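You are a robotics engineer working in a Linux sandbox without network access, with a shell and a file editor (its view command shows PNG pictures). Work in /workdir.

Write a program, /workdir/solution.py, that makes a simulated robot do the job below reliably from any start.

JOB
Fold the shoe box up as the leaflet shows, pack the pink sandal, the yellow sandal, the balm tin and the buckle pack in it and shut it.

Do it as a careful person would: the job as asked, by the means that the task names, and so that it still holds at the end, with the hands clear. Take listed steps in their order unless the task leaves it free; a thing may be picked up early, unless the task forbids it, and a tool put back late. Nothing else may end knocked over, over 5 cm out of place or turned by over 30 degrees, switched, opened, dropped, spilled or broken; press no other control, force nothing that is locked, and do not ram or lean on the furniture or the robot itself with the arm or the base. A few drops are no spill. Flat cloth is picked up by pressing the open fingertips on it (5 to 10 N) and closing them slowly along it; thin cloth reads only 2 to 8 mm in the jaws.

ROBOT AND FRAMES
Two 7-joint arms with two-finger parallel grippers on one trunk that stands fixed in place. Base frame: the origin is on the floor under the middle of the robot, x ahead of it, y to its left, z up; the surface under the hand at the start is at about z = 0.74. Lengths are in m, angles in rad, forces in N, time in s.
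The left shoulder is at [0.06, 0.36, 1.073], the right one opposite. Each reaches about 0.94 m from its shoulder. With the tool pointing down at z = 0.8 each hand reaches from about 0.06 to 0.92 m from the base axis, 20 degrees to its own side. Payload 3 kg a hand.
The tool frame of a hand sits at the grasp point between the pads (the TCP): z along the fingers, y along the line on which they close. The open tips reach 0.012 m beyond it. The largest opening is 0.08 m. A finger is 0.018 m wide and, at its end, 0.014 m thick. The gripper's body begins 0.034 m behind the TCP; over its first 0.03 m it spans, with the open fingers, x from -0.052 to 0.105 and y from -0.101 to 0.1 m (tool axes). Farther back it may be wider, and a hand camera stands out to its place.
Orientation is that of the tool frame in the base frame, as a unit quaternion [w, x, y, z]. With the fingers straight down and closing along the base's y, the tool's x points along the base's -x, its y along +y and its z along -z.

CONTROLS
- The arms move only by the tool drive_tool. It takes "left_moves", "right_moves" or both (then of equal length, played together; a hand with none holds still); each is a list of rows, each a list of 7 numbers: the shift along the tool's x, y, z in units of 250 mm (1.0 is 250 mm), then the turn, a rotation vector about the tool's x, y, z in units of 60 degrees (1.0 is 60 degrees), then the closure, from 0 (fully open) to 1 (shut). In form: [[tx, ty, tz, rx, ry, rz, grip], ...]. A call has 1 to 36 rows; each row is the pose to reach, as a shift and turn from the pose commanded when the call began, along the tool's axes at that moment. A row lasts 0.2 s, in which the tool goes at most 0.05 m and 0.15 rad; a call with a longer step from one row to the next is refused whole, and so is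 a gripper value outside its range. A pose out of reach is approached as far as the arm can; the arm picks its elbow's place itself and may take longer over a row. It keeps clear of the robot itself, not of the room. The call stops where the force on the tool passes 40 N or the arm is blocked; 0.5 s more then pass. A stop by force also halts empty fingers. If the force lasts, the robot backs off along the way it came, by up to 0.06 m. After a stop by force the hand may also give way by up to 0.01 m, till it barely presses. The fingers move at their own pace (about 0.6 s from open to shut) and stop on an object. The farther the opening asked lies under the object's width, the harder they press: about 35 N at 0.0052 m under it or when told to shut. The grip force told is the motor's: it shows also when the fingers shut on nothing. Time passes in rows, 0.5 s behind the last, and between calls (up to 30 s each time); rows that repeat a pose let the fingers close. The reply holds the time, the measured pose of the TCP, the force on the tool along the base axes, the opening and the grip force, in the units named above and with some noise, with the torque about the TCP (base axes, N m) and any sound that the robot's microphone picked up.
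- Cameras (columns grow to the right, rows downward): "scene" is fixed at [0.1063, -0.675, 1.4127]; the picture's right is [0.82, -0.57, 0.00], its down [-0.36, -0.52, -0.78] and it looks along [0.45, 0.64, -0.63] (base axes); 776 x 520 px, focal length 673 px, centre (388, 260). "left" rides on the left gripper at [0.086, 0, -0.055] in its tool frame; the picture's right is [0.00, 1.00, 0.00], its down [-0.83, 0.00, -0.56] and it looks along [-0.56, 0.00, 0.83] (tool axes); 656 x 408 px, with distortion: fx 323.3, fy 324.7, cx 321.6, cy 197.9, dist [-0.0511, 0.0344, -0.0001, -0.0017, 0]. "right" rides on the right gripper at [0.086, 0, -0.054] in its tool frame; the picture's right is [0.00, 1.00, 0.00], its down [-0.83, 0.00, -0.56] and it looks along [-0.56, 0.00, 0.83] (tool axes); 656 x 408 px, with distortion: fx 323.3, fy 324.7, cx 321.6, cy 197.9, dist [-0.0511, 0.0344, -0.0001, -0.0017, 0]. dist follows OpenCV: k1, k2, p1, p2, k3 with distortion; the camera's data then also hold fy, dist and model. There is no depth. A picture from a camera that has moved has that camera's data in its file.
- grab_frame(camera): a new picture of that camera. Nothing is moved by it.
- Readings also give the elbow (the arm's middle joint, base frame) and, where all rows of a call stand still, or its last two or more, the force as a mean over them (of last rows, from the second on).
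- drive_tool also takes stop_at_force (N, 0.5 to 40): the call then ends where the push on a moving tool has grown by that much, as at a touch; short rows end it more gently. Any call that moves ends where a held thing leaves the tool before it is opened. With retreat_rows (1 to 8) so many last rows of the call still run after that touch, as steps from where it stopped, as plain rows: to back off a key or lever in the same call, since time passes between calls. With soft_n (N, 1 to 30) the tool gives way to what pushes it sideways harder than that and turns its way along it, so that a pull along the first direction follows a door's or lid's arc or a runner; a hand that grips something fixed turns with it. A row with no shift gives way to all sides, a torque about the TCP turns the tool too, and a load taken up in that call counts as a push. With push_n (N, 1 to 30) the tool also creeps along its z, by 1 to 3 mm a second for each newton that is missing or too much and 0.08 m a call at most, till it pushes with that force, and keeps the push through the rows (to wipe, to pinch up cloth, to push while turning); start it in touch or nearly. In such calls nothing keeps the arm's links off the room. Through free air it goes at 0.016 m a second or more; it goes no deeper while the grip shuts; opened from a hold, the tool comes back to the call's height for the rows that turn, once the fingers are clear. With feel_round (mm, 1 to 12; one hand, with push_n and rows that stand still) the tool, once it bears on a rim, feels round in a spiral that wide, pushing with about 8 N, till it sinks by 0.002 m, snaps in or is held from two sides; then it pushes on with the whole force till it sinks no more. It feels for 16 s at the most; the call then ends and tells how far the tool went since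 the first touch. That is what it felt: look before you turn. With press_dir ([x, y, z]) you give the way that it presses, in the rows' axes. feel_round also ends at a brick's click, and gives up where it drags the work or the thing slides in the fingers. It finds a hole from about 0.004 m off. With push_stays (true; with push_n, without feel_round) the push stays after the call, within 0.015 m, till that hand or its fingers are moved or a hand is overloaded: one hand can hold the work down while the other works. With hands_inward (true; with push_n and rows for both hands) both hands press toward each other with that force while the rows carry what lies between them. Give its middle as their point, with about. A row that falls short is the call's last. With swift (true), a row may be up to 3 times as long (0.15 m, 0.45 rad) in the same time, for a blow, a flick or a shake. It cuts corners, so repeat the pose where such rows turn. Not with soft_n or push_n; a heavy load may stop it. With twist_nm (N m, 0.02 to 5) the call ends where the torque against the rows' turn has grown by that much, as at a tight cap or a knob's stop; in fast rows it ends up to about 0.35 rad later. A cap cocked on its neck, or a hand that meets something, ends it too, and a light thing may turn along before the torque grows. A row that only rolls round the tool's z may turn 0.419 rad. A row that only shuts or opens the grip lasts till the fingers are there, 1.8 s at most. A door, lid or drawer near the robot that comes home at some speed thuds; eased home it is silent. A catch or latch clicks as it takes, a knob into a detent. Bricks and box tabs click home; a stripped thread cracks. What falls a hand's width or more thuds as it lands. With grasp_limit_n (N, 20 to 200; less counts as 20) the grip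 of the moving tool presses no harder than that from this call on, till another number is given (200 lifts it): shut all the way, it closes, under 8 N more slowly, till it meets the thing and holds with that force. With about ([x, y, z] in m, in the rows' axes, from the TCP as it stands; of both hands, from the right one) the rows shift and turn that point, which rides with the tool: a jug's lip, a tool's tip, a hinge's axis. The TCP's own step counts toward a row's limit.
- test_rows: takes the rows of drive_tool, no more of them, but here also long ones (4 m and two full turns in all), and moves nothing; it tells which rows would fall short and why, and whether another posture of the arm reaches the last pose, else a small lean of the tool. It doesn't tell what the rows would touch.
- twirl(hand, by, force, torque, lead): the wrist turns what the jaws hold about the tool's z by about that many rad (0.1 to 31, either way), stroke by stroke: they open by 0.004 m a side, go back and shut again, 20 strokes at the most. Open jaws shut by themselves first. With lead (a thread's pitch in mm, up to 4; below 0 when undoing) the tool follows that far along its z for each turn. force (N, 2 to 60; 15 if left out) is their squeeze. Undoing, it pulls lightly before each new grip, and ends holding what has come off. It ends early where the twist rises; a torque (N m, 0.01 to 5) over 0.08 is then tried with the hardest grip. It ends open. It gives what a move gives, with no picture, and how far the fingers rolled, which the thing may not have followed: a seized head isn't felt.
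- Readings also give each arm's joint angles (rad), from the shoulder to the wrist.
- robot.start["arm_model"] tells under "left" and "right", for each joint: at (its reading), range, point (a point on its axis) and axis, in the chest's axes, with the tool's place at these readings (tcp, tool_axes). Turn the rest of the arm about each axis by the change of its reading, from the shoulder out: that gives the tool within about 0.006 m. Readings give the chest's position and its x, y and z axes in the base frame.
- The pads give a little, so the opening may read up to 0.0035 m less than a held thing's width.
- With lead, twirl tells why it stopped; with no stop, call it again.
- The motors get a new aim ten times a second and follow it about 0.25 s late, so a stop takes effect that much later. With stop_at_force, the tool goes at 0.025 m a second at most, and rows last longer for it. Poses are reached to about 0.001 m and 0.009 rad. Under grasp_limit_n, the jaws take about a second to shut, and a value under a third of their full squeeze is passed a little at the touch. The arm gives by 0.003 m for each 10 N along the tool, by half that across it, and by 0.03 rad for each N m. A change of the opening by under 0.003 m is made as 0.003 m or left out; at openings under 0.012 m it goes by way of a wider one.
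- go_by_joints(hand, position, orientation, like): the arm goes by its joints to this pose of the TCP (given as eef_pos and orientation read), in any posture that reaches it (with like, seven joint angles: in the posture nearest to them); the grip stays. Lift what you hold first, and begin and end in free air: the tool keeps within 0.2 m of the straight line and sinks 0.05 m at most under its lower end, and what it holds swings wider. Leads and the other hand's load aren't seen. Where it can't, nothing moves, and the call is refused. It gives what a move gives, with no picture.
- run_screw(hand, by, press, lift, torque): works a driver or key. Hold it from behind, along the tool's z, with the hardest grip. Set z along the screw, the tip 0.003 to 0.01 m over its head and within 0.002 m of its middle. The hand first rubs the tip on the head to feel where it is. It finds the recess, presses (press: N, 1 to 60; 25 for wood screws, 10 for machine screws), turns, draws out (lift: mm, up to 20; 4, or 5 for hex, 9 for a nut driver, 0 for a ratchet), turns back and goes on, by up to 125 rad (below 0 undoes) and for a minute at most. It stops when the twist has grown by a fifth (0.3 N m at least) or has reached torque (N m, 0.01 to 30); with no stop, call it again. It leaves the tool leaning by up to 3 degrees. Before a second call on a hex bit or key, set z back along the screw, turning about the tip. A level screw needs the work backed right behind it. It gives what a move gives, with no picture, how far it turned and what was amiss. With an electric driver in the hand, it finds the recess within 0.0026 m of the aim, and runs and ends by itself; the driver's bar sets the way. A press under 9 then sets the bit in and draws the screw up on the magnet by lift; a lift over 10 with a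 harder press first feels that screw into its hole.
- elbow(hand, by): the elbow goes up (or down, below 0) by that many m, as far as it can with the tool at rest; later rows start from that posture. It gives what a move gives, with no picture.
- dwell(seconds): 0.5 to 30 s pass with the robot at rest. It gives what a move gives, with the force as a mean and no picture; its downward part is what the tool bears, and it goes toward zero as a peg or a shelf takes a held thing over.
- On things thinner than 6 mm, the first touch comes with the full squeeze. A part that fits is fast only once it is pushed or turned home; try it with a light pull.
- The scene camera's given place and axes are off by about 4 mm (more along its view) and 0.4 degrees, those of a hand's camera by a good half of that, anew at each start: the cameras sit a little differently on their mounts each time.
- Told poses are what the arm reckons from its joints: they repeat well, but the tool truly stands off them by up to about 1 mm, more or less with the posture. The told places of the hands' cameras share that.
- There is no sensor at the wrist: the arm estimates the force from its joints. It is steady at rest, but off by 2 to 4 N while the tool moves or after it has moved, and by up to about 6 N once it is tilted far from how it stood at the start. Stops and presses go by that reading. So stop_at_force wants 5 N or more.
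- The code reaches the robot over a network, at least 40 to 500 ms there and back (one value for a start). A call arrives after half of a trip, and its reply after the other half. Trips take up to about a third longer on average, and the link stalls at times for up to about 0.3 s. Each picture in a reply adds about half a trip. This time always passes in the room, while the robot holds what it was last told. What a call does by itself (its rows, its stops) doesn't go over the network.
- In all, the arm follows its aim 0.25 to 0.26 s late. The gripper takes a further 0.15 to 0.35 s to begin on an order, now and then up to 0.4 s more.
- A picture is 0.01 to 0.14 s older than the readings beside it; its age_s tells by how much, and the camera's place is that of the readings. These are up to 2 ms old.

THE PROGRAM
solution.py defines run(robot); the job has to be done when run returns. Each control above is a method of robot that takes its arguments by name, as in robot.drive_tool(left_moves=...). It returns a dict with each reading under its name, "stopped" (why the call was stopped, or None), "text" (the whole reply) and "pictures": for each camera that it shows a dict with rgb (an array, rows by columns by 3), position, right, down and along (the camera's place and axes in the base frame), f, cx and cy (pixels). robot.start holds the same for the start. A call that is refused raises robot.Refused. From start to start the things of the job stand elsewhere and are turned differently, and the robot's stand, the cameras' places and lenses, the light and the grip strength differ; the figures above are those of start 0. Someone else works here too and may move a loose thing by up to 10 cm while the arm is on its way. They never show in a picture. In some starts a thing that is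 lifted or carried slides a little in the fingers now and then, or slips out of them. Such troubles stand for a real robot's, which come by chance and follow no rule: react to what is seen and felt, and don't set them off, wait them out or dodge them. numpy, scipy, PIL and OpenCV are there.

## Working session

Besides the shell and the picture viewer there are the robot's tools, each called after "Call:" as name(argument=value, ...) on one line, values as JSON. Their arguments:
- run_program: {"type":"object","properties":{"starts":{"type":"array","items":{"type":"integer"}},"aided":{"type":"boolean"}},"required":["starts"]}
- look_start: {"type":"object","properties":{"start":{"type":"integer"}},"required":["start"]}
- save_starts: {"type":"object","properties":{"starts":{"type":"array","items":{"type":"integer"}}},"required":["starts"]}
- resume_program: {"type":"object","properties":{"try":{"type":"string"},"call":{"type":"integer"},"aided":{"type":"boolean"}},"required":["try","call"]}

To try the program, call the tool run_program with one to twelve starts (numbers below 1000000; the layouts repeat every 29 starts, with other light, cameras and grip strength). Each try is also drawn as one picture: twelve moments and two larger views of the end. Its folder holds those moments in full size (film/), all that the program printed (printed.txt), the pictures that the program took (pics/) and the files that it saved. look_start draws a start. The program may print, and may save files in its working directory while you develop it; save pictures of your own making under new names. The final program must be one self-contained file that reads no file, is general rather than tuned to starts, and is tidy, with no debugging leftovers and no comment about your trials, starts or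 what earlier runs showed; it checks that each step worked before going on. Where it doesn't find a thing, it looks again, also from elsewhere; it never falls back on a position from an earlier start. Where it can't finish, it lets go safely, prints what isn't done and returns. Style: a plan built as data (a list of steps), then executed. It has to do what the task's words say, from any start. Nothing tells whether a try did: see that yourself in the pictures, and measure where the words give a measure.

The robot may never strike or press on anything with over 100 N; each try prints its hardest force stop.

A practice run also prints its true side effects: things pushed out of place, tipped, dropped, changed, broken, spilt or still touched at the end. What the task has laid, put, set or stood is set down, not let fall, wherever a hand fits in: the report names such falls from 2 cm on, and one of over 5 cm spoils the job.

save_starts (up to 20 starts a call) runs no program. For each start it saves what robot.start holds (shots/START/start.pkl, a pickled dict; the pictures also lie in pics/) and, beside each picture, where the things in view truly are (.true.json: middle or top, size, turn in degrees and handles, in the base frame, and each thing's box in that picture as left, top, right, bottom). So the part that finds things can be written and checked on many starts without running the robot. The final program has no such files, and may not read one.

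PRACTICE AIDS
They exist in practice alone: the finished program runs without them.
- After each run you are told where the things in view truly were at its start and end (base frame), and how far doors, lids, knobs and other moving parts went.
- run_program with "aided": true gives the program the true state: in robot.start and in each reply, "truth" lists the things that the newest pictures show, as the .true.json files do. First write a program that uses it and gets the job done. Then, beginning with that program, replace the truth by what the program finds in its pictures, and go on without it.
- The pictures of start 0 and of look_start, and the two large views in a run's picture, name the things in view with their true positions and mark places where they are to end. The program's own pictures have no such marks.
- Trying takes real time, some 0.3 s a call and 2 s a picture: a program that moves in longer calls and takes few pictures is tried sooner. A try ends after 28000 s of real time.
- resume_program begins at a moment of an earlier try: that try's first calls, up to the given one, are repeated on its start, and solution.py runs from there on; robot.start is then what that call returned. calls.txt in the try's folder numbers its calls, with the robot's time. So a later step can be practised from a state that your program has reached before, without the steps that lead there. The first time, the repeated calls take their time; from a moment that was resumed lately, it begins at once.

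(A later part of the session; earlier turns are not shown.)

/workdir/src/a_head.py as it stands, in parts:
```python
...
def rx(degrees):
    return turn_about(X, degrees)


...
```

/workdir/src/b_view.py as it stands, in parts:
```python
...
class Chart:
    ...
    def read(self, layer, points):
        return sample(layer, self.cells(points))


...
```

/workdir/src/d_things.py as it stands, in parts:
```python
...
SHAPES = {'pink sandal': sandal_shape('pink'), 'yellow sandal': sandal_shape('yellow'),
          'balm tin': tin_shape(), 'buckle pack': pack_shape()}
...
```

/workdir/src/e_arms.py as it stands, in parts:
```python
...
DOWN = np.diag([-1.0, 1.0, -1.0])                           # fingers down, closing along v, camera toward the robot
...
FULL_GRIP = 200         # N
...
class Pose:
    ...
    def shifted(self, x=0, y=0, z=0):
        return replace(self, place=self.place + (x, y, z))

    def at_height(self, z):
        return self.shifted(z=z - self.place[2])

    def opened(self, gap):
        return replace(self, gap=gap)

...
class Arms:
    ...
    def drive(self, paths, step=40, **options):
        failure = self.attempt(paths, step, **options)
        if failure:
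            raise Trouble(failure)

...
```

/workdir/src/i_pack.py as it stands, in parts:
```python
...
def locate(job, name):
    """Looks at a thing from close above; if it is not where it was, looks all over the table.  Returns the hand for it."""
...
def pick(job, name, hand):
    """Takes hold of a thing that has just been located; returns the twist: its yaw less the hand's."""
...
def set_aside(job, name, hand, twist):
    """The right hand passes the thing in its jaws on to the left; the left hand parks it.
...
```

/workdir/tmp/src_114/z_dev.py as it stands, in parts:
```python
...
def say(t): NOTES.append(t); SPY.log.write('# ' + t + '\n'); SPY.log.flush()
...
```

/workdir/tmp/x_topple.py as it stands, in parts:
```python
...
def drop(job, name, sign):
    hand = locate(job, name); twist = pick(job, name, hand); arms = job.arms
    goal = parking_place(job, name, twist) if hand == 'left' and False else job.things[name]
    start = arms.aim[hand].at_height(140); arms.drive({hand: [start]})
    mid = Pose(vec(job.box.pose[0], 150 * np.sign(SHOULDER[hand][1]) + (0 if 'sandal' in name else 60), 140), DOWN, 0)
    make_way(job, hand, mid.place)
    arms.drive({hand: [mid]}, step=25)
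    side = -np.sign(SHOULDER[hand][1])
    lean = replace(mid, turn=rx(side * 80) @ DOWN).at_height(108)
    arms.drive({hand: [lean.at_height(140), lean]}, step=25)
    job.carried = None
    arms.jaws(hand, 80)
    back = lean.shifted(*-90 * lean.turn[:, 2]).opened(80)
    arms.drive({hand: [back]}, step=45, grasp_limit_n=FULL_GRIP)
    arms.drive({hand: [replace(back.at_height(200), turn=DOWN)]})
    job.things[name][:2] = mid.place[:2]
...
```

Call:
run_program(starts=[7,12,19,25], aided=true)

```text
start 7: the program ran to its end; ended at 254 s after 120 calls; force stops 0; side effects: none; picture: runs/121_start7/film.png
truly, at the start (base frame, m): shoe box middle [0.63, 0.145, 0.741], turned -170.0 degrees; pink sandal middle [0.557, 0.462, 0.76], turned -135.0 degrees; shoe box inside top [0.63, 0.143, 0.743], turned -170.0 degrees; yellow sandal middle [0.753, -0.349, 0.76], turned -165.0 degrees; balm tin middle [0.729, 0.418, 0.75], turned -124.0 degrees; buckle pack middle [0.609, -0.254, 0.751], turned 69.0 degrees; shoe box right front ear middle [0.482, 0.227, 0.741], turned to -0.0 degrees (shut 90.0, open 0.0); shoe box wall top middle [0.606, 0.277, 0.741], turned to -0.0 degrees (shut 90.0, open 0.0); shoe box front wall middle [0.611, 0.249, 0.741], turned to -0.0 degrees (shut 90.0, open 0.0); shoe box inner wall middle [0.601, 0.304, 0.741], turned to -0.0 degrees (shut 90.0, open 0.0); shoe box right side middle [0.501, 0.121, 0.741], turned to 0.0 degrees (shut 90.0, open 0.0); shoe box lid flap middle [0.684, -0.154, 0.741], turned to 0.0 degrees (shut 90.0, open 0.0); shoe box lid middle [0.667, -0.059, 0.741], turned to 0.0 degrees (shut 90.0, open 0.0); shoe box right lid wing middle [0.548, -0.084, 0.741], turned to 0.0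 degrees (shut 90.0, open 0.0); shoe box right back ear middle [0.52, 0.017, 0.741], turned to 0.0 degrees (shut 90.0, open 0.0); shoe box left front ear middle [0.739, 0.274, 0.741], turned to -0.0 degrees (shut 90.0, open 0.0)
truly, at the end (base frame, m): shoe box middle [0.63, 0.144, 0.742], turned -170.0 degrees; pink sandal middle [0.737, 0.51, 0.76], turned -178.0 degrees; shoe box inside top [0.63, 0.143, 0.743], turned -170.0 degrees; yellow sandal middle [0.538, 0.482, 0.76], turned 106.0 degrees; balm tin middle [0.779, 0.382, 0.75], turned -121.0 degrees; buckle pack middle [0.688, 0.411, 0.751], turned -30.0 degrees; shoe box inner wall middle [0.602, 0.303, 0.742], turned to 0.0 degrees (shut 90.0, open 0.0); shoe box left front ear middle [0.74, 0.273, 0.742], turned to 0.0 degrees (shut 90.0, open 0.0); shoe box wall top middle [0.607, 0.276, 0.742], turned to 0.0 degrees (shut 90.0, open 0.0); shoe box front wall middle [0.611, 0.249, 0.742], turned to 0.4 degrees (shut 90.0, open 0.0); air vent middle [0.519, -0.515, 0.776], turned -90.0 degrees; air vent middle [0.553, -0.515, 0.776], turned -90.0 degrees; pouring bush middle [0.593, -0.515, 0.779], turned -90.0 degrees; lock pin middle [0.639, -0.515, 0.774], turned -90.0 degrees; lock pin middle [0.685, -0.515, 0.774], turned -90.0 degrees; shoe box left side middle [0.759, 0.167, 0.742], turned to 0.1 degrees (shut 90.0, open 0.0)
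truly, parts that move: shoe box right front ear turns from 90 (shut) to 0 (open) degrees: -0 at the start, -0 to -0 on the way, 0 at the end; shoe box wall top turns from 90 (shut) to 0 (open) degrees: -0 at the start, -0 to -0 on the way, 0 at the end; shoe box front wall turns from 90 (shut) to 0 (open) degrees: -0 at the start, -0 to 0.4 on the way, 0.4 at the end; shoe box inner wall turns from 90 (shut) to 0 (open) degrees: -0 at the start, -0 to -0 on the way, 0 at the end; shoe box right side turns from 90 (shut) to 0 (open) degrees: 0 at the start, 0 to 0 on the way, 0 at the end; shoe box lid flap turns from 90 (shut) to 0 (open) degrees: 0 at the start, 0 to 1.1 on the way, 1.1 at the end; shoe box lid turns from 90 (shut) to 0 (open) degrees: 0 at the start, -0.1 to 0 on the way, 0 at the end; shoe box right lid wing turns from 90 (shut) to 0 (open) degrees: 0 at the start, 0 to 0.1 on the way, 0.1 at the end
END in step 8, 0 troubles, 247s real

start 12: the program ran to its end; ended at 264 s after 123 calls; force stops 0; side effects: none; picture: runs/121_start12/film.png
truly, at the start (base frame, m): shoe box middle [0.494, 0.05, 0.741], turned 174.0 degrees; pink sandal middle [0.487, 0.39, 0.76], turned -45.0 degrees; shoe box inside top [0.494, 0.048, 0.743], turned 174.0 degrees; yellow sandal middle [0.35, -0.331, 0.76], turned -2.0 degrees; balm tin middle [0.364, 0.364, 0.75], turned -43.0 degrees; buckle pack middle [0.523, -0.348, 0.751], turned 74.0 degrees; shoe box inner wall middle [0.512, 0.21, 0.741], turned to -0.0 degrees (shut 90.0, open 0.0); shoe box left lid wing middle [0.591, -0.173, 0.741], turned to 0.0 degrees (shut 90.0, open 0.0); shoe box wall top middle [0.509, 0.183, 0.741], turned to -0.0 degrees (shut 90.0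, open 0.0); shoe box lid flap middle [0.46, -0.252, 0.741], turned to 0.0 degrees (shut 90.0, open 0.0); shoe box front wall middle [0.506, 0.155, 0.741], turned to -0.0 degrees (shut 90.0, open 0.0); shoe box lid middle [0.471, -0.156, 0.741], turned to 0.0 degrees (shut 90.0, open 0.0); shoe box right front ear middle [0.376, 0.171, 0.741], turned to -0.0 degrees (shut 90.0, open 0.0); shoe box left back ear middle [0.612, -0.07, 0.741], turned to 0.0 degrees (shut 90.0, open 0.0); shoe box left front ear middle [0.636, 0.142, 0.741], turned to -0.0 degrees (shut 90.0, open 0.0); shoe box back wall middle [0.482, -0.056, 0.741], turned to -0.0 degrees (shut 90.0, open 0.0)
truly, at the end (base frame, m): shoe box middle [0.495, 0.051, 0.742], turned 174.0 degrees; pink sandal middle [0.634, 0.36, 0.76], turned 3.0 degrees; shoe box inside top [0.494, 0.05, 0.743], turned 174.0 degrees; yellow sandal middle [0.48, 0.439, 0.76], turned 166.0 degrees; balm tin middle [0.321, 0.341, 0.75], turned -3.0 degrees; buckle pack middle [0.769, 0.361, 0.751], turned 0.0 degrees; lock pin middle [0.485, -0.515, 0.774], turned -90.0 degrees; guide pin middle [0.527, -0.515, 0.782], turned -90.0 degrees; lock pin middle [0.439, -0.515, 0.774], turned -90.0 degrees; guide pin middle [0.567, -0.515, 0.782], turned -90.0 degrees; shoe box inner wall middle [0.513, 0.212, 0.742], turned to 0.1 degrees (shut 90.0, open 0.0); shoe box left front ear middle [0.637, 0.143, 0.742], turned to 0.0 degrees (shut 90.0, open 0.0); shoe box wall top middle [0.51, 0.185, 0.742], turned to 0.1 degrees (shut 90.0, open 0.0); shoe box front wall middle [0.506, 0.157, 0.742], turned to 0.0 degrees (shut 90.0, open 0.0); mould lid middle [0.447, -0.616, 0.755], turned 0.0 degrees; shoe box lid flap middle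 [0.461, -0.251, 0.742], turned to 0.1 degrees (shut 90.0, open 0.0)
truly, parts that move: shoe box inner wall turns from 90 (shut) to 0 (open) degrees: -0 at the start, -0 to 0.1 on the way, 0.1 at the end; shoe box left lid wing turns from 90 (shut) to 0 (open) degrees: 0 at the start, 0 to 0 on the way, 0 at the end; shoe box wall top turns from 90 (shut) to 0 (open) degrees: -0 at the start, -0 to 0.1 on the way, 0.1 at the end; shoe box lid flap turns from 90 (shut) to 0 (open) degrees: 0 at the start, 0 to 0.1 on the way, 0.1 at the end; shoe box front wall turns from 90 (shut) to 0 (open) degrees: -0 at the start, -0 to -0 on the way, 0 at the end; shoe box lid turns from 90 (shut) to 0 (open) degrees: 0 at the start, 0 to 0.1 on the way, 0 at the end; shoe box right front ear turns from 90 (shut) to 0 (open) degrees: -0 at the start, -0 to -0 on the way, 0 at the end; shoe box left back ear turns from 90 (shut) to 0 (open) degrees: 0 at the start, 0 to 0 on the way, 0 at the end
END in step 8, 0 troubles, 266s real

start 19: the program ran to its end; ended at 255 s after 118 calls; force stops 0; side effects: none; picture: runs/121_start19/film.png
truly, at the start (base frame, m): shoe box middle [0.601, 0.018, 0.741], turned -156.0 degrees; pink sandal middle [0.548, 0.383, 0.76], turned -4.0 degrees; shoe box inside top [0.602, 0.016, 0.743], turned -156.0 degrees; yellow sandal middle [0.642, -0.408, 0.76], turned 122.0 degrees; balm tin middle [0.532, 0.25, 0.75], turned -144.0 degrees; buckle pack middle [0.516, -0.287, 0.751], turned -79.0 degrees; shoe box inner wall middle [0.536, 0.166, 0.741], turned to -0.0 degrees (shut 90.0, open 0.0); shoe box wall top middle [0.547, 0.141, 0.741], turned to -0.0 degrees (shut 90.0, open 0.0); shoe box front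 wall middle [0.558, 0.115, 0.741], turned to -0.0 degrees (shut 90.0, open 0.0); shoe box right front ear middle [0.438, 0.063, 0.741], turned to -0.0 degrees (shut 90.0, open 0.0); shoe box left front ear middle [0.677, 0.169, 0.741], turned to -0.0 degrees (shut 90.0, open 0.0); shoe box right lid wing middle [0.575, -0.223, 0.741], turned to 0.0 degrees (shut 90.0, open 0.0); shoe box lid flap middle [0.723, -0.26, 0.741], turned to 0.0 degrees (shut 90.0, open 0.0); shoe box right side middle [0.481, -0.035, 0.741], turned to 0.0 degrees (shut 90.0, open 0.0); shoe box left side middle [0.721, 0.071, 0.741], turned to 0.0 degrees (shut 90.0, open 0.0); shoe box lid middle [0.684, -0.172, 0.741], turned to 0.0 degrees (shut 90.0, open 0.0)
truly, at the end (base frame, m): shoe box middle [0.601, 0.017, 0.741], turned -156.0 degrees; pink sandal middle [0.792, 0.35, 0.76], turned 2.0 degrees; yellow sandal middle [0.544, 0.385, 0.76], turned -152.0 degrees; balm tin middle [0.748, 0.471, 0.75], turned -102.0 degrees; buckle pack middle [0.659, 0.411, 0.751], turned -179.0 degrees; air vent middle [0.519, -0.615, 0.776], turned -90.0 degrees; shoe box left front ear middle [0.677, 0.169, 0.742], turned to 0.0 degrees (shut 90.0, open 0.0); air vent middle [0.553, -0.615, 0.776], turned -90.0 degrees; pouring bush middle [0.593, -0.615, 0.779], turned -90.0 degrees; lock pin middle [0.639, -0.615, 0.774], turned -90.0 degrees; shoe box inner wall middle [0.536, 0.165, 0.742], turned to 0.1 degrees (shut 90.0, open 0.0); shoe box wall top middle [0.547, 0.14, 0.742], turned to -0.0 degrees (shut 90.0, open 0.0); lock pin middle [0.685, -0.615, 0.774], turned -90.0 degrees; shoe box front wall middle [0.558, 0.115, 0.742], turned to 0.0 degrees (shut 90.0, open 0.0); guide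 pin middle [0.727, -0.615, 0.782], turned -90.0 degrees; shoe box right lid wing middle [0.575, -0.224, 0.742], turned to 0.0 degrees (shut 90.0, open 0.0)
truly, parts that move: shoe box inner wall turns from 90 (shut) to 0 (open) degrees: -0 at the start, -0 to 0.1 on the way, 0.1 at the end; shoe box wall top turns from 90 (shut) to 0 (open) degrees: -0 at the start, -0 to -0 on the way, -0 at the end; shoe box front wall turns from 90 (shut) to 0 (open) degrees: -0 at the start, -0 to -0 on the way, 0 at the end; shoe box right front ear turns from 90 (shut) to 0 (open) degrees: -0 at the start, -0 to -0 on the way, 0 at the end; shoe box left front ear turns from 90 (shut) to 0 (open) degrees: -0 at the start, -0 to -0 on the way, 0 at the end; shoe box right lid wing turns from 90 (shut) to 0 (open) degrees: 0 at the start, 0 to 0 on the way, 0 at the end; shoe box lid flap turns from 90 (shut) to 0 (open) degrees: 0 at the start, 0 to 0 on the way, 0 at the end; shoe box right side turns from 90 (shut) to 0 (open) degrees: 0 at the start, 0 to 0 on the way, 0 at the end
END in step 8, 0 troubles, 250s real

start 25: the program ran to its end; ended at 297 s after 121 calls; force stops 0; side effects: none; picture: runs/121_start25/film.png
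truly, at the start (base frame, m): shoe box middle [0.461, 0.002, 0.741], turned -165.0 degrees; pink sandal middle [0.465, 0.371, 0.76], turned 157.0 degrees; shoe box inside top [0.462, 0.0, 0.743], turned -165.0 degrees; yellow sandal middle [0.465, -0.405, 0.76], turned 47.0 degrees; balm tin middle [0.572, 0.229, 0.75], turned 165.0 degrees; buckle pack middle [0.607, -0.365, 0.751], turned 103.0 degrees; shoe box lid flap middle [0.542, -0.291, 0.741], turned to 0.0 degrees (shut 90.0, open 0.0); shoe box left front ear middle [0.559, 0.141, 0.741], turned to -0.0 degrees (shut 90.0, open 0.0); shoe box wall top middle [0.426, 0.131, 0.741], turned to -0.0 degrees (shut 90.0, open 0.0); shoe box front wall middle [0.433, 0.105, 0.741], turned to -0.0 degrees (shut 90.0, open 0.0); shoe box inner wall middle [0.419, 0.158, 0.741], turned to -0.0 degrees (shut 90.0, open 0.0); shoe box lid middle [0.516, -0.198, 0.741], turned to 0.0 degrees (shut 90.0, open 0.0); shoe box left side middle [0.588, 0.037, 0.741], turned to 0.0 degrees (shut 90.0, open 0.0); shoe box left lid wing middle [0.634, -0.169, 0.741], turned to 0.0 degrees (shut 90.0, open 0.0); shoe box right lid wing middle [0.401, -0.233, 0.741], turned to 0.0 degrees (shut 90.0, open 0.0); shoe box right front ear middle [0.307, 0.071, 0.741], turned to -0.0 degrees (shut 90.0, open 0.0)
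truly, at the end (base frame, m): shoe box middle [0.462, 0.003, 0.741], turned -165.0 degrees; pink sandal middle [0.647, 0.34, 0.76], turned 166.0 degrees; yellow sandal middle [0.762, 0.396, 0.76], turned 134.0 degrees; balm tin middle [0.377, 0.371, 0.75], turned 177.0 degrees; buckle pack middle [0.462, 0.42, 0.757], turned 0.0 degrees; lock pin middle [0.489, -0.615, 0.774], turned -90.0 degrees; lock pin middle [0.535, -0.615, 0.774], turned -90.0 degrees; pouring bush middle [0.443, -0.615, 0.779], turned -90.0 degrees; guide pin middle [0.577, -0.615, 0.782], turned -90.0 degrees; air vent middle [0.403, -0.615, 0.776], turned -90.0 degrees; guide pin middle [0.617, -0.615, 0.782], turned -90.0 degrees; shoe box inner wall middle [0.419, 0.159, 0.742], turned to 0.1 degrees (shut 90.0, open 0.0); air vent middle [0.369, -0.615, 0.776], turned -90.0 degrees; shoe box lid flap middle [0.543, -0.29, 0.741], turned to 0.0 degrees (shut 90.0, open 0.0); shoe box wall top middle [0.426, 0.133, 0.742], turned to -0.2 degrees (shut 90.0, open 0.0); shoe box left front ear middle [0.56, 0.142, 0.742], turned to 0.1 degrees (shut 90.0, open 0.0)
truly, parts that move: shoe box lid flap turns from 90 (shut) to 0 (open) degrees: 0 at the start, 0 to 0 on the way, 0 at the end; shoe box left front ear turns from 90 (shut) to 0 (open) degrees: -0 at the start, -0 to 0.1 on the way, 0.1 at the end; shoe box wall top turns from 90 (shut) to 0 (open) degrees: -0 at the start, -0.3 to -0 on the way, -0.2 at the end; shoe box front wall turns from 90 (shut) to 0 (open) degrees: -0 at the start, -0 to 0.1 on the way, 0.1 at the end; shoe box inner wall turns from 90 (shut) to 0 (open) degrees: -0 at the start, -0 to 0.1 on the way, 0.1 at the end; shoe box lid turns from 90 (shut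) to 0 (open) degrees: 0 at the start, 0 to 0 on the way, -0 at the end; shoe box left side turns from 90 (shut) to 0 (open) degrees: 0 at the start, 0 to 0 on the way, 0 at the end; shoe box left lid wing turns from 90 (shut) to 0 (open) degrees: 0 at the start, 0 to 0 on the way, 0 at the end
END in step 8, 0 troubles, 282s real
```

```bash
cd /workdir && for s in 7 12 19 25; do echo == $s; grep -v '^[0-9]' runs/121_start$s/notes.txt | cut -c1-150; done
```

```text
== 7
   box [629.9 143.5  10.2] work [632.  80.   0.] edge 448 margin 14
   seen pink sandal est [628.6 116.6 185.2   0. ] true [627. 120. 763.] yaw -176.0 tilt 0
   seen pink sandal est [737.6 506.7 182.2   0. ] true [737. 510. 760.] yaw -178.0 tilt 0
   seen yellow sandal est [ 618.5 -106.5  162.     0. ] true [ 617. -105.  763.] yaw 164.0 tilt 0
   seen yellow sandal est [538.1 482.6 104.2   0. ] true [538. 482. 760.] yaw 106.0 tilt 0
   seen balm tin est [631.2 182.8   0.    0. ] true [629. 183. 753.] yaw -106.0 tilt 0
   seen balm tin est [779.2 380.8   0.    0. ] true [779. 382. 750.] yaw -121.0 tilt 0
   seen buckle pack est [634.  -66.5 180.    0. ] true [632. -66. 754.] yaw 0.0 tilt 0
   seen buckle pack est [688.6 410.2 150.8   0. ] true [688. 411. 751.] yaw -30.0 tilt 0
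END
== 12
   box [494.   50.8  -6.3] work [442.  80.   2.] edge 250 margin 20
   seen pink sandal est [513.1 115.7 333.    0. ] true [508. 115. 763.] yaw -27.0 tilt 0
   seen pink sandal est [635.1 363.2   1.5   0. ] true [634. 360. 760.] yaw 3.0 tilt 0
   seen yellow sandal est [ 486.  -118.7  174.     0. ] true [ 486. -120.  763.] yaw 176.0 tilt 0
   seen yellow sandal est [478.  439.5 165.    0. ] true [480. 439. 760.] yaw 166.0 tilt 0
   seen balm tin est [497.7 176.8   0.    0. ] true [497. 176. 754.] yaw -4.0 tilt 0
   seen balm tin est [319.7 342.    0.    0. ] true [321. 341. 750.] yaw -3.0 tilt 0
   seen buckle pack est [493.4 -60.3 179.2   0. ] true [494. -62. 754.] yaw -2.0 tilt 0
   seen buckle pack est [767.5 363.  180.8   0. ] true [769. 361. 751.] yaw 0.0 tilt 0
END
== 19
   box [601.   17.   23.7] work [654.  80.   0.] edge 450 margin 16
   seen pink sandal est [618.6 102.  328.5   0. ] true [612. 103. 763.] yaw -31.0 tilt 0
   seen pink sandal est [796.  351.2   0.    0. ] true [792. 350. 760.] yaw 2.0 tilt 0
   seen yellow sandal est [ 602.1 -134.3  173.2    0. ] true [ 601. -132.  763.] yaw 174.0 tilt 0
   seen yellow sandal est [544.6 383.1 208.5   0. ] true [544. 385. 760.] yaw -152.0 tilt 0
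   seen balm tin est [602.7 180.4   0.    0. ] true [601. 181. 753.] yaw -116.0 tilt 0
   seen balm tin est [749.2 470.4   0.    0. ] true [748. 471. 750.] yaw -102.0 tilt 0
   seen buckle pack est [599.3 -60.3   3.    0. ] true [598. -60. 754.] yaw -176.0 tilt 0
   seen buckle pack est [659.3 410.6   0.8   0. ] true [659. 411. 751.] yaw -179.0 tilt 0
END
== 25
   box [462.    0.9  15.3] work [500.  80.   0.] edge 300 margin 21
   seen pink sandal est [469.1 119.7 189.8   0. ] true [466. 122. 763.] yaw -170.0 tilt 0
   seen pink sandal est [648.  338.7 165.    0. ] true [647. 340. 760.] yaw 166.0 tilt 0
   seen yellow sandal est [ 474.2 -115.7   12.     0. ] true [ 470. -119.  763.] yaw 13.0 tilt 0
   seen yellow sandal est [762.1 395.8 132.    0. ] true [762. 396. 760.] yaw 134.0 tilt 0
   seen balm tin est [464.  184.4   0.    0. ] true [462. 184. 754.] yaw 179.0 tilt 0
   seen balm tin est [378.  370.8   0.    0. ] true [377. 371. 750.] yaw 177.0 tilt 0
   seen buckle pack est [470.2 -40.3 360.    0. ] true [465. -42. 760.] yaw -1.0 tilt 90
   seen buckle pack est [466.2 425.2 360.    0. ] true [462. 420. 757.] yaw 0.0 tilt 90
END
```

```bash
cd /workdir && python3 - <<'E'
s = open('tmp/x_topple.py').read()
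s = s.replace("rx(side * 80) @ DOWN).at_height(108)", "rx(side * LEANS[name]) @ DOWN).at_height(125)").replace("lean.at_height(140), lean]", "lean.at_height(150), lean]")
s = s.replace("    back = lean.shifted(*-90 * lean.turn[:, 2]).opened(80)\n    arms.drive({hand: [back]}, step=45, grasp_limit_n=FULL_GRIP)\n",
 "    back = lean.shifted(*-90 * lean.turn[:, 2] * (1, 1, 0)).opened(80)\n    arms.drive({hand: [back]}, step=140, grasp_limit_n=FULL_GRIP, swift=True)\n")
s = s[:s.index('PLAN = ')] + '''LEANS = {'pink sandal': 100, 'yellow sandal': 108}
def fake(job, name, roll):
    hand = locate(job, name); twist = pick(job, name, hand); job.things[name][3] = roll
    set_aside(job, name, hand, twist); say(f'   {hand} {job.things[name]} {job.arms.reply[hand + "_joint angles"]}')
PLAN = PLAN[:1] + [s for n in list(SHAPES)[:2] for s in ((f'drop {n}', drop, n, 1), (f'fake {n}', fake, n, 100), (f'fake {n}', fake, n, -100), (f'mend {n}', mend, n))]
PLAN = [s for s in PLAN if s[1] is not fake] + [s for s in PLAN if s[1] is fake]
'''
open('tmp/x_topple.py', 'w').write(s)
E
./build.py extra=tmp/x_topple.py
```

```text
(no output)
```

Call:
run_program(starts=[21,4,10], aided=true)

```text
start 21: the program ran to its end; ended at 370 s after 169 calls; force stops 1, the hardest at 40 N; side effects: bx sandal yellow was dropped, not set down; picture: runs/122_start21/film.png
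truly, at the start (base frame, m): shoe box middle [0.343, 0.026, 0.741], turned -176.0 degrees; pink sandal middle [0.406, 0.333, 0.76], turned 70.0 degrees; shoe box inside top [0.343, 0.024, 0.743], turned -176.0 degrees; yellow sandal middle [0.489, -0.4, 0.76], turned 79.0 degrees; balm tin middle [0.612, 0.285, 0.75], turned -44.0 degrees; buckle pack middle [0.389, -0.369, 0.751], turned 1.0 degrees; shoe box left lid wing middle [0.478, -0.176, 0.741], turned to 0.0 degrees (shut 90.0, open 0.0); shoe box left back ear middle [0.481, -0.07, 0.741], turned to 0.0 degrees (shut 90.0, open 0.0); box leaflet middle [0.683, -0.011, 0.873], turned -101.0 degrees; shoe box lid flap middle [0.364, -0.277, 0.741], turned to 0.0 degrees (shut 90.0, open 0.0); shoe box lid middle [0.357, -0.181, 0.741], turned to 0.0 degrees (shut 90.0, open 0.0); shoe box left front ear middle [0.467, 0.142, 0.741], turned to -0.0 degrees (shut 90.0, open 0.0); shoe box back wall middle [0.351, -0.08, 0.741], turned to -0.0 degrees (shut 90.0, open 0.0); shoe box left side middle [0.474, 0.035, 0.741], turned to 0.0 degrees (shut 90.0, open 0.0); shoe box right lid wing middle [0.237, -0.192, 0.741], turned to 0.0 degrees (shut 90.0, open 0.0); guide pin middle [0.517, -0.565, 0.782], turned -90.0 degrees
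truly, at the end (base frame, m): shoe box middle [0.343, 0.026, 0.742], turned -176.0 degrees; pink sandal middle [0.329, 0.406, 0.76], turned -162.0 degrees; shoe box inside top [0.344, 0.025, 0.743], turned -176.0 degrees; yellow sandal middle [0.462, -0.427, 0.76], turned -80.0 degrees; buckle pack middle [0.407, -0.426, 0.751], turned 2.0 degrees; shoe box lid flap middle [0.364, -0.277, 0.741], turned to 0.0 degrees (shut 90.0, open 0.0); shoe box lid middle [0.358, -0.18, 0.741], turned to 0.0 degrees (shut 90.0, open 0.0); shoe box right lid wing middle [0.237, -0.192, 0.742], turned to 0.0 degrees (shut 90.0, open 0.0); shoe box left lid wing middle [0.478, -0.175, 0.742], turned to 0.0 degrees (shut 90.0, open 0.0); shoe box back wall middle [0.351, -0.08, 0.742], turned to -0.0 degrees (shut 90.0, open 0.0); shoe box right back ear middle [0.22, -0.088, 0.742], turned to 0.0 degrees (shut 90.0, open 0.0); shoe box left back ear middle [0.481, -0.07, 0.742], turned to 0.0 degrees (shut 90.0, open 0.0); shoe box inner wall middle [0.332, 0.188, 0.742], turned to 0.0 degrees (shut 90.0, open 0.0); shoe box wall top middle [0.334, 0.16, 0.742], turned to 0.0 degrees (shut 90.0, open 0.0); air vent middle [0.303, -0.565, 0.776], turned -90.0 degrees; shoe box right side middle [0.213, 0.017, 0.742], turned to -0.0 degrees (shut 90.0, open 0.0)
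truly, parts that move: shoe box left lid wing turns from 90 (shut) to 0 (open) degrees: 0 at the start, 0 to 0 on the way, 0 at the end; shoe box left back ear turns from 90 (shut) to 0 (open) degrees: 0 at the start, 0 to 0 on the way, 0 at the end; shoe box lid flap turns from 90 (shut) to 0 (open) degrees: 0 at the start, 0 to 0 on the way, 0 at the end; shoe box lid turns from 90 (shut) to 0 (open) degrees: 0 at the start, 0 to 0 on the way, 0 at the end; shoe box left front ear turns from 90 (shut) to 0 (open) degrees: -0 at the start, -0 to -0 on the way, 0 at the end; shoe box back wall turns from 90 (shut) to 0 (open) degrees: -0 at the start, -0 to -0 on the way, -0 at the end; shoe box left side turns from 90 (shut) to 0 (open) degrees: 0 at the start, 0 to 0 on the way, 0 at the end; shoe box right lid wing turns from 90 (shut) to 0 (open) degrees: 0 at the start, 0 to 0 on the way, 0 at the end
Traceback (most recent call last):
  File "solution.py", line 1976, in run
    if not carry_out(job, *step): say('FAILED'); break
           ~~~~~~~~~^^^^^^^^^^^^
  File "solution.py", line 2017, in carry_out
    ok = _carry_out(job, title, action, *a)
  File "solution.py", line 1893, in carry_out
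    action(job, *arguments)
    ~~~~~~^^^^^^^^^^^^^^^^^
  File "solution.py", line 2022, in fake
    hand = locate(job, name); twist = pick(job, name, hand); job.things[name][3] = roll
  File "solution.py", line 1668, in locate
    pose = job.things[name]
           ~~~~~~~~~~^^^^^^
KeyError: 'yellow sandal'
 in step 7, 12 troubles, 335s real

start 4: the program ran to its end; ended at 414 s after 176 calls; force stops 0; side effects: none; picture: runs/122_start4/film.png
truly, at the start (base frame, m): shoe box middle [0.663, -0.01, 0.741], turned 171.0 degrees; pink sandal middle [0.614, 0.337, 0.76], turned -68.0 degrees; shoe box inside top [0.663, -0.012, 0.743], turned 171.0 degrees; yellow sandal middle [0.514, -0.421, 0.76], turned 68.0 degrees; balm tin middle [0.699, 0.229, 0.75], turned -95.0 degrees; buckle pack middle [0.694, -0.425, 0.751], turned 81.0 degrees; shoe box right lid wing middle [0.509, -0.198, 0.741], turned to 0.0 degrees (shut 90.0, open 0.0); shoe box lid flap middle [0.613, -0.31, 0.741], turned to 0.0 degrees (shut 90.0, open 0.0); shoe box lid middle [0.629, -0.215, 0.741], turned to 0.0 degrees (shut 90.0, open 0.0); shoe box right back ear middle [0.516, -0.093, 0.741], turned to 0.0 degrees (shut 90.0, open 0.0); shoe box right front ear middle [0.551, 0.117, 0.741], turned to -0.0 degrees (shut 90.0, open 0.0); shoe box inner wall middle [0.689, 0.149, 0.741], turned to -0.0 degrees (shut 90.0, open 0.0); shoe box wall top middle [0.685, 0.122, 0.741], turned to -0.0 degrees (shut 90.0, open 0.0); shoe box front wall middle [0.68, 0.094, 0.741], turned to -0.0 degrees (shut 90.0, open 0.0); shoe box back wall middle [0.646, -0.115, 0.741], turned to -0.0 degrees (shut 90.0, open 0.0); shoe box right side middle [0.533, 0.011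, 0.741], turned to 0.0 degrees (shut 90.0, open 0.0)
truly, at the end (base frame, m): shoe box middle [0.663, -0.013, 0.742], turned 170.0 degrees; pink sandal middle [0.731, 0.382, 0.76], turned 180.0 degrees; shoe box inside top [0.663, -0.015, 0.743], turned 170.0 degrees; yellow sandal middle [0.484, 0.379, 0.76], turned 91.0 degrees; balm tin middle [0.701, 0.312, 0.75], turned -97.0 degrees; buckle pack middle [0.698, -0.52, 0.751], turned 78.0 degrees; shoe box right front ear middle [0.552, 0.115, 0.742], turned to 0.1 degrees (shut 90.0, open 0.0); shoe box inner wall middle [0.69, 0.146, 0.742], turned to -0.0 degrees (shut 90.0, open 0.0); air vent middle [0.519, -0.615, 0.776], turned -90.0 degrees; air vent middle [0.553, -0.615, 0.776], turned -90.0 degrees; shoe box wall top middle [0.685, 0.119, 0.742], turned to 0.0 degrees (shut 90.0, open 0.0); pouring bush middle [0.593, -0.615, 0.779], turned -90.0 degrees; lock pin middle [0.639, -0.615, 0.774], turned -90.0 degrees; shoe box front wall middle [0.681, 0.092, 0.742], turned to 0.0 degrees (shut 90.0, open 0.0); shoe box lid flap middle [0.613, -0.313, 0.742], turned to 0.3 degrees (shut 90.0, open 0.0); lock pin middle [0.685, -0.615, 0.774], turned -90.0 degrees
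truly, parts that move: shoe box right lid wing turns from 90 (shut) to 0 (open) degrees: 0 at the start, 0 to 0.7 on the way, 0 at the end; shoe box lid flap turns from 90 (shut) to 0 (open) degrees: 0 at the start, -0.2 to 0.3 on the way, 0.3 at the end; shoe box lid turns from 90 (shut) to 0 (open) degrees: 0 at the start, 0 to 0 on the way, 0 at the end; shoe box right back ear turns from 90 (shut) to 0 (open) degrees: 0 at the start, 0 to 0.2 on the way, -0 at the end; shoe box right front ear turns from 90 (shut) to 0 (open) degrees: -0 at the start, -0 to 0.3 on the way, 0.1 at the end; shoe box inner wall turns from 90 (shut) to 0 (open) degrees: -0 at the start, -0 to -0 on the way, -0 at the end; shoe box wall top turns from 90 (shut) to 0 (open) degrees: -0 at the start, -0 to -0 on the way, 0 at the end; shoe box front wall turns from 90 (shut) to 0 (open) degrees: -0 at the start, -0 to 0.3 on the way, 0 at the end
END in step 8, 2 troubles, 401s real

start 10: the program ran to its end; ended at 321 s after 142 calls; force stops 0; side effects: none; picture: runs/122_start10/film.png
truly, at the start (base frame, m): shoe box middle [0.586, 0.103, 0.741], turned 156.0 degrees; pink sandal middle [0.843, 0.347, 0.76], turned -110.0 degrees; shoe box inside top [0.585, 0.102, 0.743], turned 156.0 degrees; yellow sandal middle [0.531, -0.304, 0.76], turned -78.0 degrees; balm tin middle [0.609, 0.344, 0.75], turned 147.0 degrees; buckle pack middle [0.729, -0.2, 0.751], turned -45.0 degrees; shoe box right front ear middle [0.51, 0.255, 0.741], turned to -0.0 degrees (shut 90.0, open 0.0); shoe box right side middle [0.466, 0.157, 0.741], turned to 0.0 degrees (shut 90.0, open 0.0); shoe box front wall middle [0.629, 0.2, 0.741], turned to -0.0 degrees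 (shut 90.0, open 0.0); shoe box wall top middle [0.641, 0.226, 0.741], turned to -0.0 degrees (shut 90.0, open 0.0); shoe box inner wall middle [0.652, 0.251, 0.741], turned to -0.0 degrees (shut 90.0, open 0.0); shoe box right back ear middle [0.423, 0.06, 0.741], turned to 0.0 degrees (shut 90.0, open 0.0); shoe box left lid wing middle [0.611, -0.138, 0.741], turned to 0.0 degrees (shut 90.0, open 0.0); shoe box left back ear middle [0.663, -0.047, 0.741], turned to 0.0 degrees (shut 90.0, open 0.0); shoe box back wall middle [0.543, 0.006, 0.741], turned to -0.0 degrees (shut 90.0, open 0.0); shoe box left front ear middle [0.749, 0.148, 0.741], turned to -0.0 degrees (shut 90.0, open 0.0)
truly, at the end (base frame, m): shoe box middle [0.586, 0.106, 0.742], turned 156.0 degrees; pink sandal middle [0.672, 0.425, 0.76], turned -177.0 degrees; shoe box inside top [0.585, 0.104, 0.743], turned 156.0 degrees; yellow sandal middle [0.447, 0.418, 0.76], turned 94.0 degrees; balm tin middle [0.609, 0.377, 0.75], turned 148.0 degrees; buckle pack middle [0.729, -0.2, 0.751], turned -45.0 degrees; shoe box right front ear middle [0.511, 0.258, 0.742], turned to 0.0 degrees (shut 90.0, open 0.0); shoe box inner wall middle [0.653, 0.253, 0.742], turned to -0.0 degrees (shut 90.0, open 0.0); shoe box wall top middle [0.641, 0.228, 0.742], turned to -0.0 degrees (shut 90.0, open 0.0); shoe box front wall middle [0.63, 0.202, 0.742], turned to 0.0 degrees (shut 90.0, open 0.0); shoe box right side middle [0.466, 0.16, 0.742], turned to 0.0 degrees (shut 90.0, open 0.0); air vent middle [0.503, -0.565, 0.776], turned -90.0 degrees; air vent middle [0.469, -0.565, 0.776], turned -90.0 degrees; pouring bush middle [0.543, -0.565, 0.779], turned -90.0 degrees; lock pin middle [0.589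, -0.565, 0.774], turned -90.0 degrees; lock pin middle [0.635, -0.565, 0.774], turned -90.0 degrees
truly, parts that move: shoe box right front ear turns from 90 (shut) to 0 (open) degrees: -0 at the start, -0 to -0 on the way, 0 at the end; shoe box right side turns from 90 (shut) to 0 (open) degrees: 0 at the start, 0 to 0 on the way, 0 at the end; shoe box front wall turns from 90 (shut) to 0 (open) degrees: -0 at the start, -0 to -0 on the way, 0 at the end; shoe box wall top turns from 90 (shut) to 0 (open) degrees: -0 at the start, -0 to -0 on the way, -0 at the end; shoe box inner wall turns from 90 (shut) to 0 (open) degrees: -0 at the start, -0 to -0 on the way, -0 at the end; shoe box right back ear turns from 90 (shut) to 0 (open) degrees: 0 at the start, 0 to 0 on the way, 0 at the end; shoe box left lid wing turns from 90 (shut) to 0 (open) degrees: 0 at the start, 0 to 0 on the way, 0 at the end; shoe box left back ear turns from 90 (shut) to 0 (open) degrees: 0 at the start, 0 to 0 on the way, 0 at the end
END in step 8, 0 troubles, 325s real
```

```bash
cd /workdir && for s in 21 4 10; do echo == $s; cat runs/122_start$s/notes.txt | cut -c1-170 | grep -v "^  File\|^    "; done
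```

```text
== 21
0 @0 0s find the blank and the things
   box [342.6  26.2   4. ] work [370.  56.  -2.] edge 198 margin 4
1 @10 10s drop pink sandal
2 @23 58s mend pink sandal
   seen pink sandal est [ 364.7  159.8  210.  -100. ] true [366. 162. 763.] yaw -152.0 tilt 93
   seen pink sandal est [329.1 412.5 187.5   0. ] true [330. 415. 760.] yaw -172.0 tilt 0
3 @36 88s drop yellow sandal
   ! 46 drop:2002 the right wrist leant on something, up to 51 N
   ! 46 drop:2002 hardest press of base, trunk or arm so far: 43 N
   ! 46 drop:2002 stopped in row 18 (right hand): the arm was blocked (hand on something outside); the commanded pose is now the measured one
>> drop yellow sandal: stopped in row 18 (right hand): the arm was blocked (hand on something outside); the commanded pose is now the measured one
   ! 47 put_back:987 the right wrist leant on something, up to 21 N
   ! 47 put_back:987 hardest press of base, trunk or arm so far: 43 N
   ! 48 put_back:988 hardest press of base, trunk or arm so far: 43 N
   ! 49 put_back:992 hardest press of base, trunk or arm so far: 43 N
   ! 49 put_back:992 stopped in row 3 (right hand): the force on the tool passed its limit at 40 N (the readings are from after the stop); the commanded pose is now the m
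   ! 50 withdraw:1002 hardest press of base, trunk or arm so far: 43 N
   ! 51 take_posture:801 hardest press of base, trunk or arm so far: 43 N
   ! 52 take_posture:801 right hand out of reach, approached as far as the arm can: row 1 (row 1: joint 2, 5 at its end (1 is at the shoulder); short by 0.002 m and 0.07 
   ! 52 take_posture:801 hardest press of base, trunk or arm so far: 43 N
   ! 53 take_posture:801 right hand out of reach, approached as far as the arm can: row 1 (row 1: joint 2, 5 at its end (1 is at the shoulder); short by 0.001 m and 0.105
   ! 53 take_posture:801 heard: thud
   ! 53 take_posture:801 hardest press of base, trunk or arm so far: 43 N
   ! 54 take_posture:803 hardest press of base, trunk or arm so far: 43 N
   ! 55 withdraw:1008 hardest press of base, trunk or arm so far: 43 N
   ! 56 locate:1673 hardest press of base, trunk or arm so far: 43 N
   ! 58 pick:1688 hardest press of base, trunk or arm so far: 43 N
   ! 60 pick:1697 hardest press of base, trunk or arm so far: 43 N
   ! 61 pick:1698 hardest press of base, trunk or arm so far: 43 N
>> drop yellow sandal: a finger has met something beside the yellow sandal
   ! 62 withdraw:1004 hardest press of base, trunk or arm so far: 43 N
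   ! 63 withdraw:1008 hardest press of base, trunk or arm so far: 43 N
   ! 64 locate:1673 hardest press of base, trunk or arm so far: 43 N
   ! 66 pick:1688 hardest press of base, trunk or arm so far: 43 N
   ! 68 pick:1697 hardest press of base, trunk or arm so far: 43 N
   ! 69 pick:1698 hardest press of base, trunk or arm so far: 43 N
>> drop yellow sandal: a finger has met something beside the yellow sandal
   ! 70 withdraw:1004 hardest press of base, trunk or arm so far: 43 N
   ! 71 withdraw:1008 hardest press of base, trunk or arm so far: 43 N
   ! 72 locate:1673 hardest press of base, trunk or arm so far: 43 N
   ! 74 pick:1688 hardest press of base, trunk or arm so far: 43 N
   ! 76 pick:1697 hardest press of base, trunk or arm so far: 43 N
   ! 77 pick:1698 hardest press of base, trunk or arm so far: 43 N
>> drop yellow sandal: a finger has met something beside the yellow sandal
   ! 78 withdraw:1004 hardest press of base, trunk or arm so far: 43 N
   ! 79 withdraw:1008 hardest press of base, trunk or arm so far: 43 N
   ! 80 locate:1673 hardest press of base, trunk or arm so far: 43 N
   ! 82 pick:1688 hardest press of base, trunk or arm so far: 43 N
   ! 84 pick:1697 hardest press of base, trunk or arm so far: 43 N
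   ! 85 pick:1698 hardest press of base, trunk or arm so far: 43 N
>> drop yellow sandal: a finger has met something beside the yellow sandal
   ! 86 withdraw:1004 hardest press of base, trunk or arm so far: 43 N
   ! 87 withdraw:1008 hardest press of base, trunk or arm so far: 43 N
   ! 88 locate:1673 hardest press of base, trunk or arm so far: 43 N
   ! 90 pick:1688 hardest press of base, trunk or arm so far: 43 N
   ! 92 pick:1697 hardest press of base, trunk or arm so far: 43 N
   ! 93 pick:1698 hardest press of base, trunk or arm so far: 43 N
>> drop yellow sandal: a finger has met something beside the yellow sandal
   ! 94 withdraw:1004 hardest press of base, trunk or arm so far: 43 N
   ! 95 withdraw:1008 hardest press of base, trunk or arm so far: 43 N
4 @95 217s mend yellow sandal
   ! 96 locate:1673 hardest press of base, trunk or arm so far: 43 N
   seen yellow sandal est [ 464.5 -426.   282.     0. ] true [ 462. -427.  760.] yaw -80.0 tilt 0
   ! 98 pick:1688 hardest press of base, trunk or arm so far: 43 N
   ! 100 pick:1697 hardest press of base, trunk or arm so far: 43 N
   ! 101 pick:1698 hardest press of base, trunk or arm so far: 43 N
>> mend yellow sandal: a finger has met something beside the yellow sandal
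   ! 102 withdraw:1004 hardest press of base, trunk or arm so far: 43 N
   ! 103 withdraw:1008 hardest press of base, trunk or arm so far: 43 N
   ! 104 locate:1673 hardest press of base, trunk or arm so far: 43 N
   seen yellow sandal est [ 464.2 -425.7  282.     0. ] true [ 462. -427.  760.] yaw -80.0 tilt 0
   ! 106 pick:1688 hardest press of base, trunk or arm so far: 43 N
   ! 108 pick:1697 hardest press of base, trunk or arm so far: 43 N
   ! 109 pick:1698 hardest press of base, trunk or arm so far: 43 N
>> mend yellow sandal: a finger has met something beside the yellow sandal
   ! 110 withdraw:1004 hardest press of base, trunk or arm so far: 43 N
   ! 111 withdraw:1008 hardest press of base, trunk or arm so far: 43 N
   ! 112 take_posture:801 hardest press of base, trunk or arm so far: 43 N
   ! 113 take_posture:801 hardest press of base, trunk or arm so far: 43 N
   ! 114 take_posture:803 hardest press of base, trunk or arm so far: 43 N
   ! 115 locate:1673 hardest press of base, trunk or arm so far: 43 N
   seen yellow sandal est [ 464.4 -426.1  282.     0. ] true [ 462. -427.  760.] yaw -80.0 tilt 0
   ! 117 pick:1688 hardest press of base, trunk or arm so far: 43 N
   ! 119 pick:1697 hardest press of base, trunk or arm so far: 43 N
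   ! 120 pick:1698 hardest press of base, trunk or arm so far: 43 N
>> mend yellow sandal: a finger has met something beside the yellow sandal
   ! 121 withdraw:1004 hardest press of base, trunk or arm so far: 43 N
   ! 122 withdraw:1008 hardest press of base, trunk or arm so far: 43 N
   ! 123 locate:1673 hardest press of base, trunk or arm so far: 43 N
   seen yellow sandal est [ 464.6 -425.8  282.     0. ] true [ 462. -427.  760.] yaw -80.0 tilt 0
   ! 125 pick:1688 hardest press of base, trunk or arm so far: 43 N
   ! 127 pick:1697 hardest press of base, trunk or arm so far: 43 N
   ! 128 pick:1698 hardest press of base, trunk or arm so far: 43 N
>> mend yellow sandal: a finger has met something beside the yellow sandal
   ! 129 withdraw:1004 hardest press of base, trunk or arm so far: 43 N
   ! 130 withdraw:1008 hardest press of base, trunk or arm so far: 43 N
   ! 131 locate:1673 hardest press of base, trunk or arm so far: 43 N
   seen yellow sandal est [ 464.8 -426.2  282.     0. ] true [ 462. -427.  760.] yaw -80.0 tilt 0
   ! 133 pick:1688 hardest press of base, trunk or arm so far: 43 N
   ! 135 pick:1697 hardest press of base, trunk or arm so far: 43 N
   ! 136 pick:1698 hardest press of base, trunk or arm so far: 43 N
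>> mend yellow sandal: a finger has met something beside the yellow sandal
   ! 137 withdraw:1004 hardest press of base, trunk or arm so far: 43 N
   ! 138 withdraw:1008 hardest press of base, trunk or arm so far: 43 N
   ! 139 locate:1673 hardest press of base, trunk or arm so far: 43 N
   seen yellow sandal est [ 464.5 -425.9  282.     0. ] true [ 462. -427.  760.] yaw -80.0 tilt 0
   ! 141 pick:1688 hardest press of base, trunk or arm so far: 43 N
   ! 143 pick:1697 hardest press of base, trunk or arm so far: 43 N
   ! 144 pick:1698 hardest press of base, trunk or arm so far: 43 N
>> mend yellow sandal: a finger has met something beside the yellow sandal
   ! 145 withdraw:1004 hardest press of base, trunk or arm so far: 43 N
   ! 146 withdraw:1008 hardest press of base, trunk or arm so far: 43 N
   LOST yellow sandal est [ 463.  -425.8  279.8    0. ] true [ 462. -427.  760.] yaw -80.0 tilt 0
5 @146 321s fake pink sandal
   ! 147 locate:1673 hardest press of base, trunk or arm so far: 43 N
   ! 149 pick:1688 hardest press of base, trunk or arm so far: 43 N
   ! 151 pick:1697 hardest press of base, trunk or arm so far: 43 N
   ! 152 pick:1698 hardest press of base, trunk or arm so far: 43 N
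   ! 153 pick:1700 hardest press of base, trunk or arm so far: 43 N
   ! 154 set_down:1717 hardest press of base, trunk or arm so far: 43 N
   ! 155 set_down:1719 hardest press of base, trunk or arm so far: 43 N
   ! 156 set_down:1722 hardest press of base, trunk or arm so far: 43 N
   ! 157 set_down:1723 hardest press of base, trunk or arm so far: 43 N
   left [330. 410. 195.   0.] [-0.316, -0.145, 0.48, 2.911, -0.688, 0.757, 1.007]
6 @157 346s fake pink sandal
   ! 158 locate:1673 hardest press of base, trunk or arm so far: 43 N
   ! 160 pick:1688 hardest press of base, trunk or arm so far: 43 N
   ! 162 pick:1697 hardest press of base, trunk or arm so far: 43 N
   ! 163 pick:1698 hardest press of base, trunk or arm so far: 43 N
   ! 164 pick:1700 hardest press of base, trunk or arm so far: 43 N
   ! 165 set_down:1717 hardest press of base, trunk or arm so far: 43 N
   ! 166 set_down:1719 hardest press of base, trunk or arm so far: 43 N
   ! 167 set_down:1722 hardest press of base, trunk or arm so far: 43 N
   ! 168 set_down:1723 hardest press of base, trunk or arm so far: 43 N
   left [320. 440. 195.   0.] [1.353, 0.312, -1.932, 2.876, 1.03, 1.028, -1.204]
7 @168 370s fake yellow sandal
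Traceback (most recent call last):
KeyError: 'yellow sandal'

== 4
0 @0 0s find the blank and the things
   box [662.8 -11.4  -9.2] work [634.  80.   0.] edge 450 margin 14
1 @10 10s drop pink sandal
2 @23 55s mend pink sandal
   seen pink sandal est [607.8 101.1 188.2   0. ] true [606. 102. 763.] yaw -172.0 tilt 0
   seen pink sandal est [777.1 339.8 150.    0. ] true [778. 340. 760.] yaw 151.0 tilt 0
3 @45 99s drop yellow sandal
   ! 55 drop:2002 the right wrist leant on something, up to 35 N
   ! 55 drop:2002 stopped in row 16 (right hand): the arm was blocked; the commanded pose is now the measured one
>> drop yellow sandal: stopped in row 16 (right hand): the arm was blocked; the commanded pose is now the measured one
   ! 56 put_back:987 the right wrist leant on something, up to 5 N
   ! 61 take_posture:801 right hand out of reach, approached as far as the arm can: row 4 (row 4: joint 2, 5 at its end (1 is at the shoulder); short by 0.002 m and 0.07 
   ! 62 take_posture:803 heard: thud
   ! 75 drop:2002 the right wrist leant on something, up to 70 N
   ! 75 drop:2002 stopped in row 16 (right hand): the arm was blocked; the commanded pose is now the measured one
>> drop yellow sandal: stopped in row 16 (right hand): the arm was blocked; the commanded pose is now the measured one
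   ! 81 take_posture:801 heard: thud
   ! 103 drop:2002 the right wrist leant on something, up to 10 N
   ! 104 drop:2004 the right wrist leant on something, up to 10 N
   ! 105 drop:2006 the right wrist leant on something, up to 6 N
4 @106 246s mend yellow sandal
   seen yellow sandal est [ 672.7 -243.7  202.5    0. ] true [ 670. -238.  763.] yaw -159.0 tilt 0
   seen yellow sandal est [ 570.8 -135.9  180.8    0. ] true [ 570. -135.  763.] yaw -178.0 tilt 0
   seen yellow sandal est [539.8 374.6  90.    0. ] true [541. 373. 760.] yaw 91.0 tilt 0
5 @132 306s fake pink sandal
   left [740. 400. 180.   0.] [-0.079, 0.747, 0.234, 1.583, -0.859, 1.086, 0.62]
6 @143 333s fake pink sandal
   left [730. 420. 180.   0.] [-0.833, 0.922, 0.733, 1.569, -0.019, 0.979, -0.272]
7 @154 357s fake yellow sandal
   left [540. 370. 225.   0.] [-0.335, 0.506, 0.501, 2.019, -0.593, 1.25, 1.309]
8 @165 385s fake yellow sandal
   left [520. 380.  90.   0.] [-0.709, 0.621, 0.731, 1.955, -0.393, 1.337, -1.314]
END
== 10
0 @0 0s find the blank and the things
   box [585.5 102.4 -24. ] work [584.  80.   0.] edge 400 margin 14
1 @10 11s drop pink sandal
2 @25 62s mend pink sandal
   seen pink sandal est [518.7 141.4 182.2 100. ] true [517. 140. 765.] yaw -176.0 tilt 92
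   seen pink sandal est [669.8 442.2 199.5   0. ] true [670. 445. 760.] yaw -160.0 tilt 0
3 @47 103s drop yellow sandal
   ! 60 drop:2007 heard: thud
4 @60 132s mend yellow sandal
   seen yellow sandal est [ 434.7 -340.8   74.2    0. ] true [ 435. -341.  760.] yaw 76.0 tilt 0
   seen yellow sandal est [465.1   5.7  90.    0. ] true [465.   4. 763.] yaw 91.0 tilt 0
   seen yellow sandal est [466.5 414.2  89.2   0. ] true [468. 413. 760.] yaw 91.0 tilt 0
5 @98 222s fake pink sandal
   left [670. 450. 195.   0.] [0.353, 0.646, -0.363, 1.803, -0.403, 0.951, 0.574]
6 @109 246s fake pink sandal
   left [670. 460. 180.   0.] [-0.438, 0.639, 0.112, 1.754, 0.562, 1.044, -0.702]
7 @120 270s fake yellow sandal
   left [500. 420. 195.   0.] [0.138, 0.239, -0.058, 2.402, -0.714, 0.855, 0.913]
8 @131 296s fake yellow sandal
   left [480. 420.  90.   0.] [-0.058, 0.394, -0.054, 2.115, -0.038, 1.206, -1.662]
END
```

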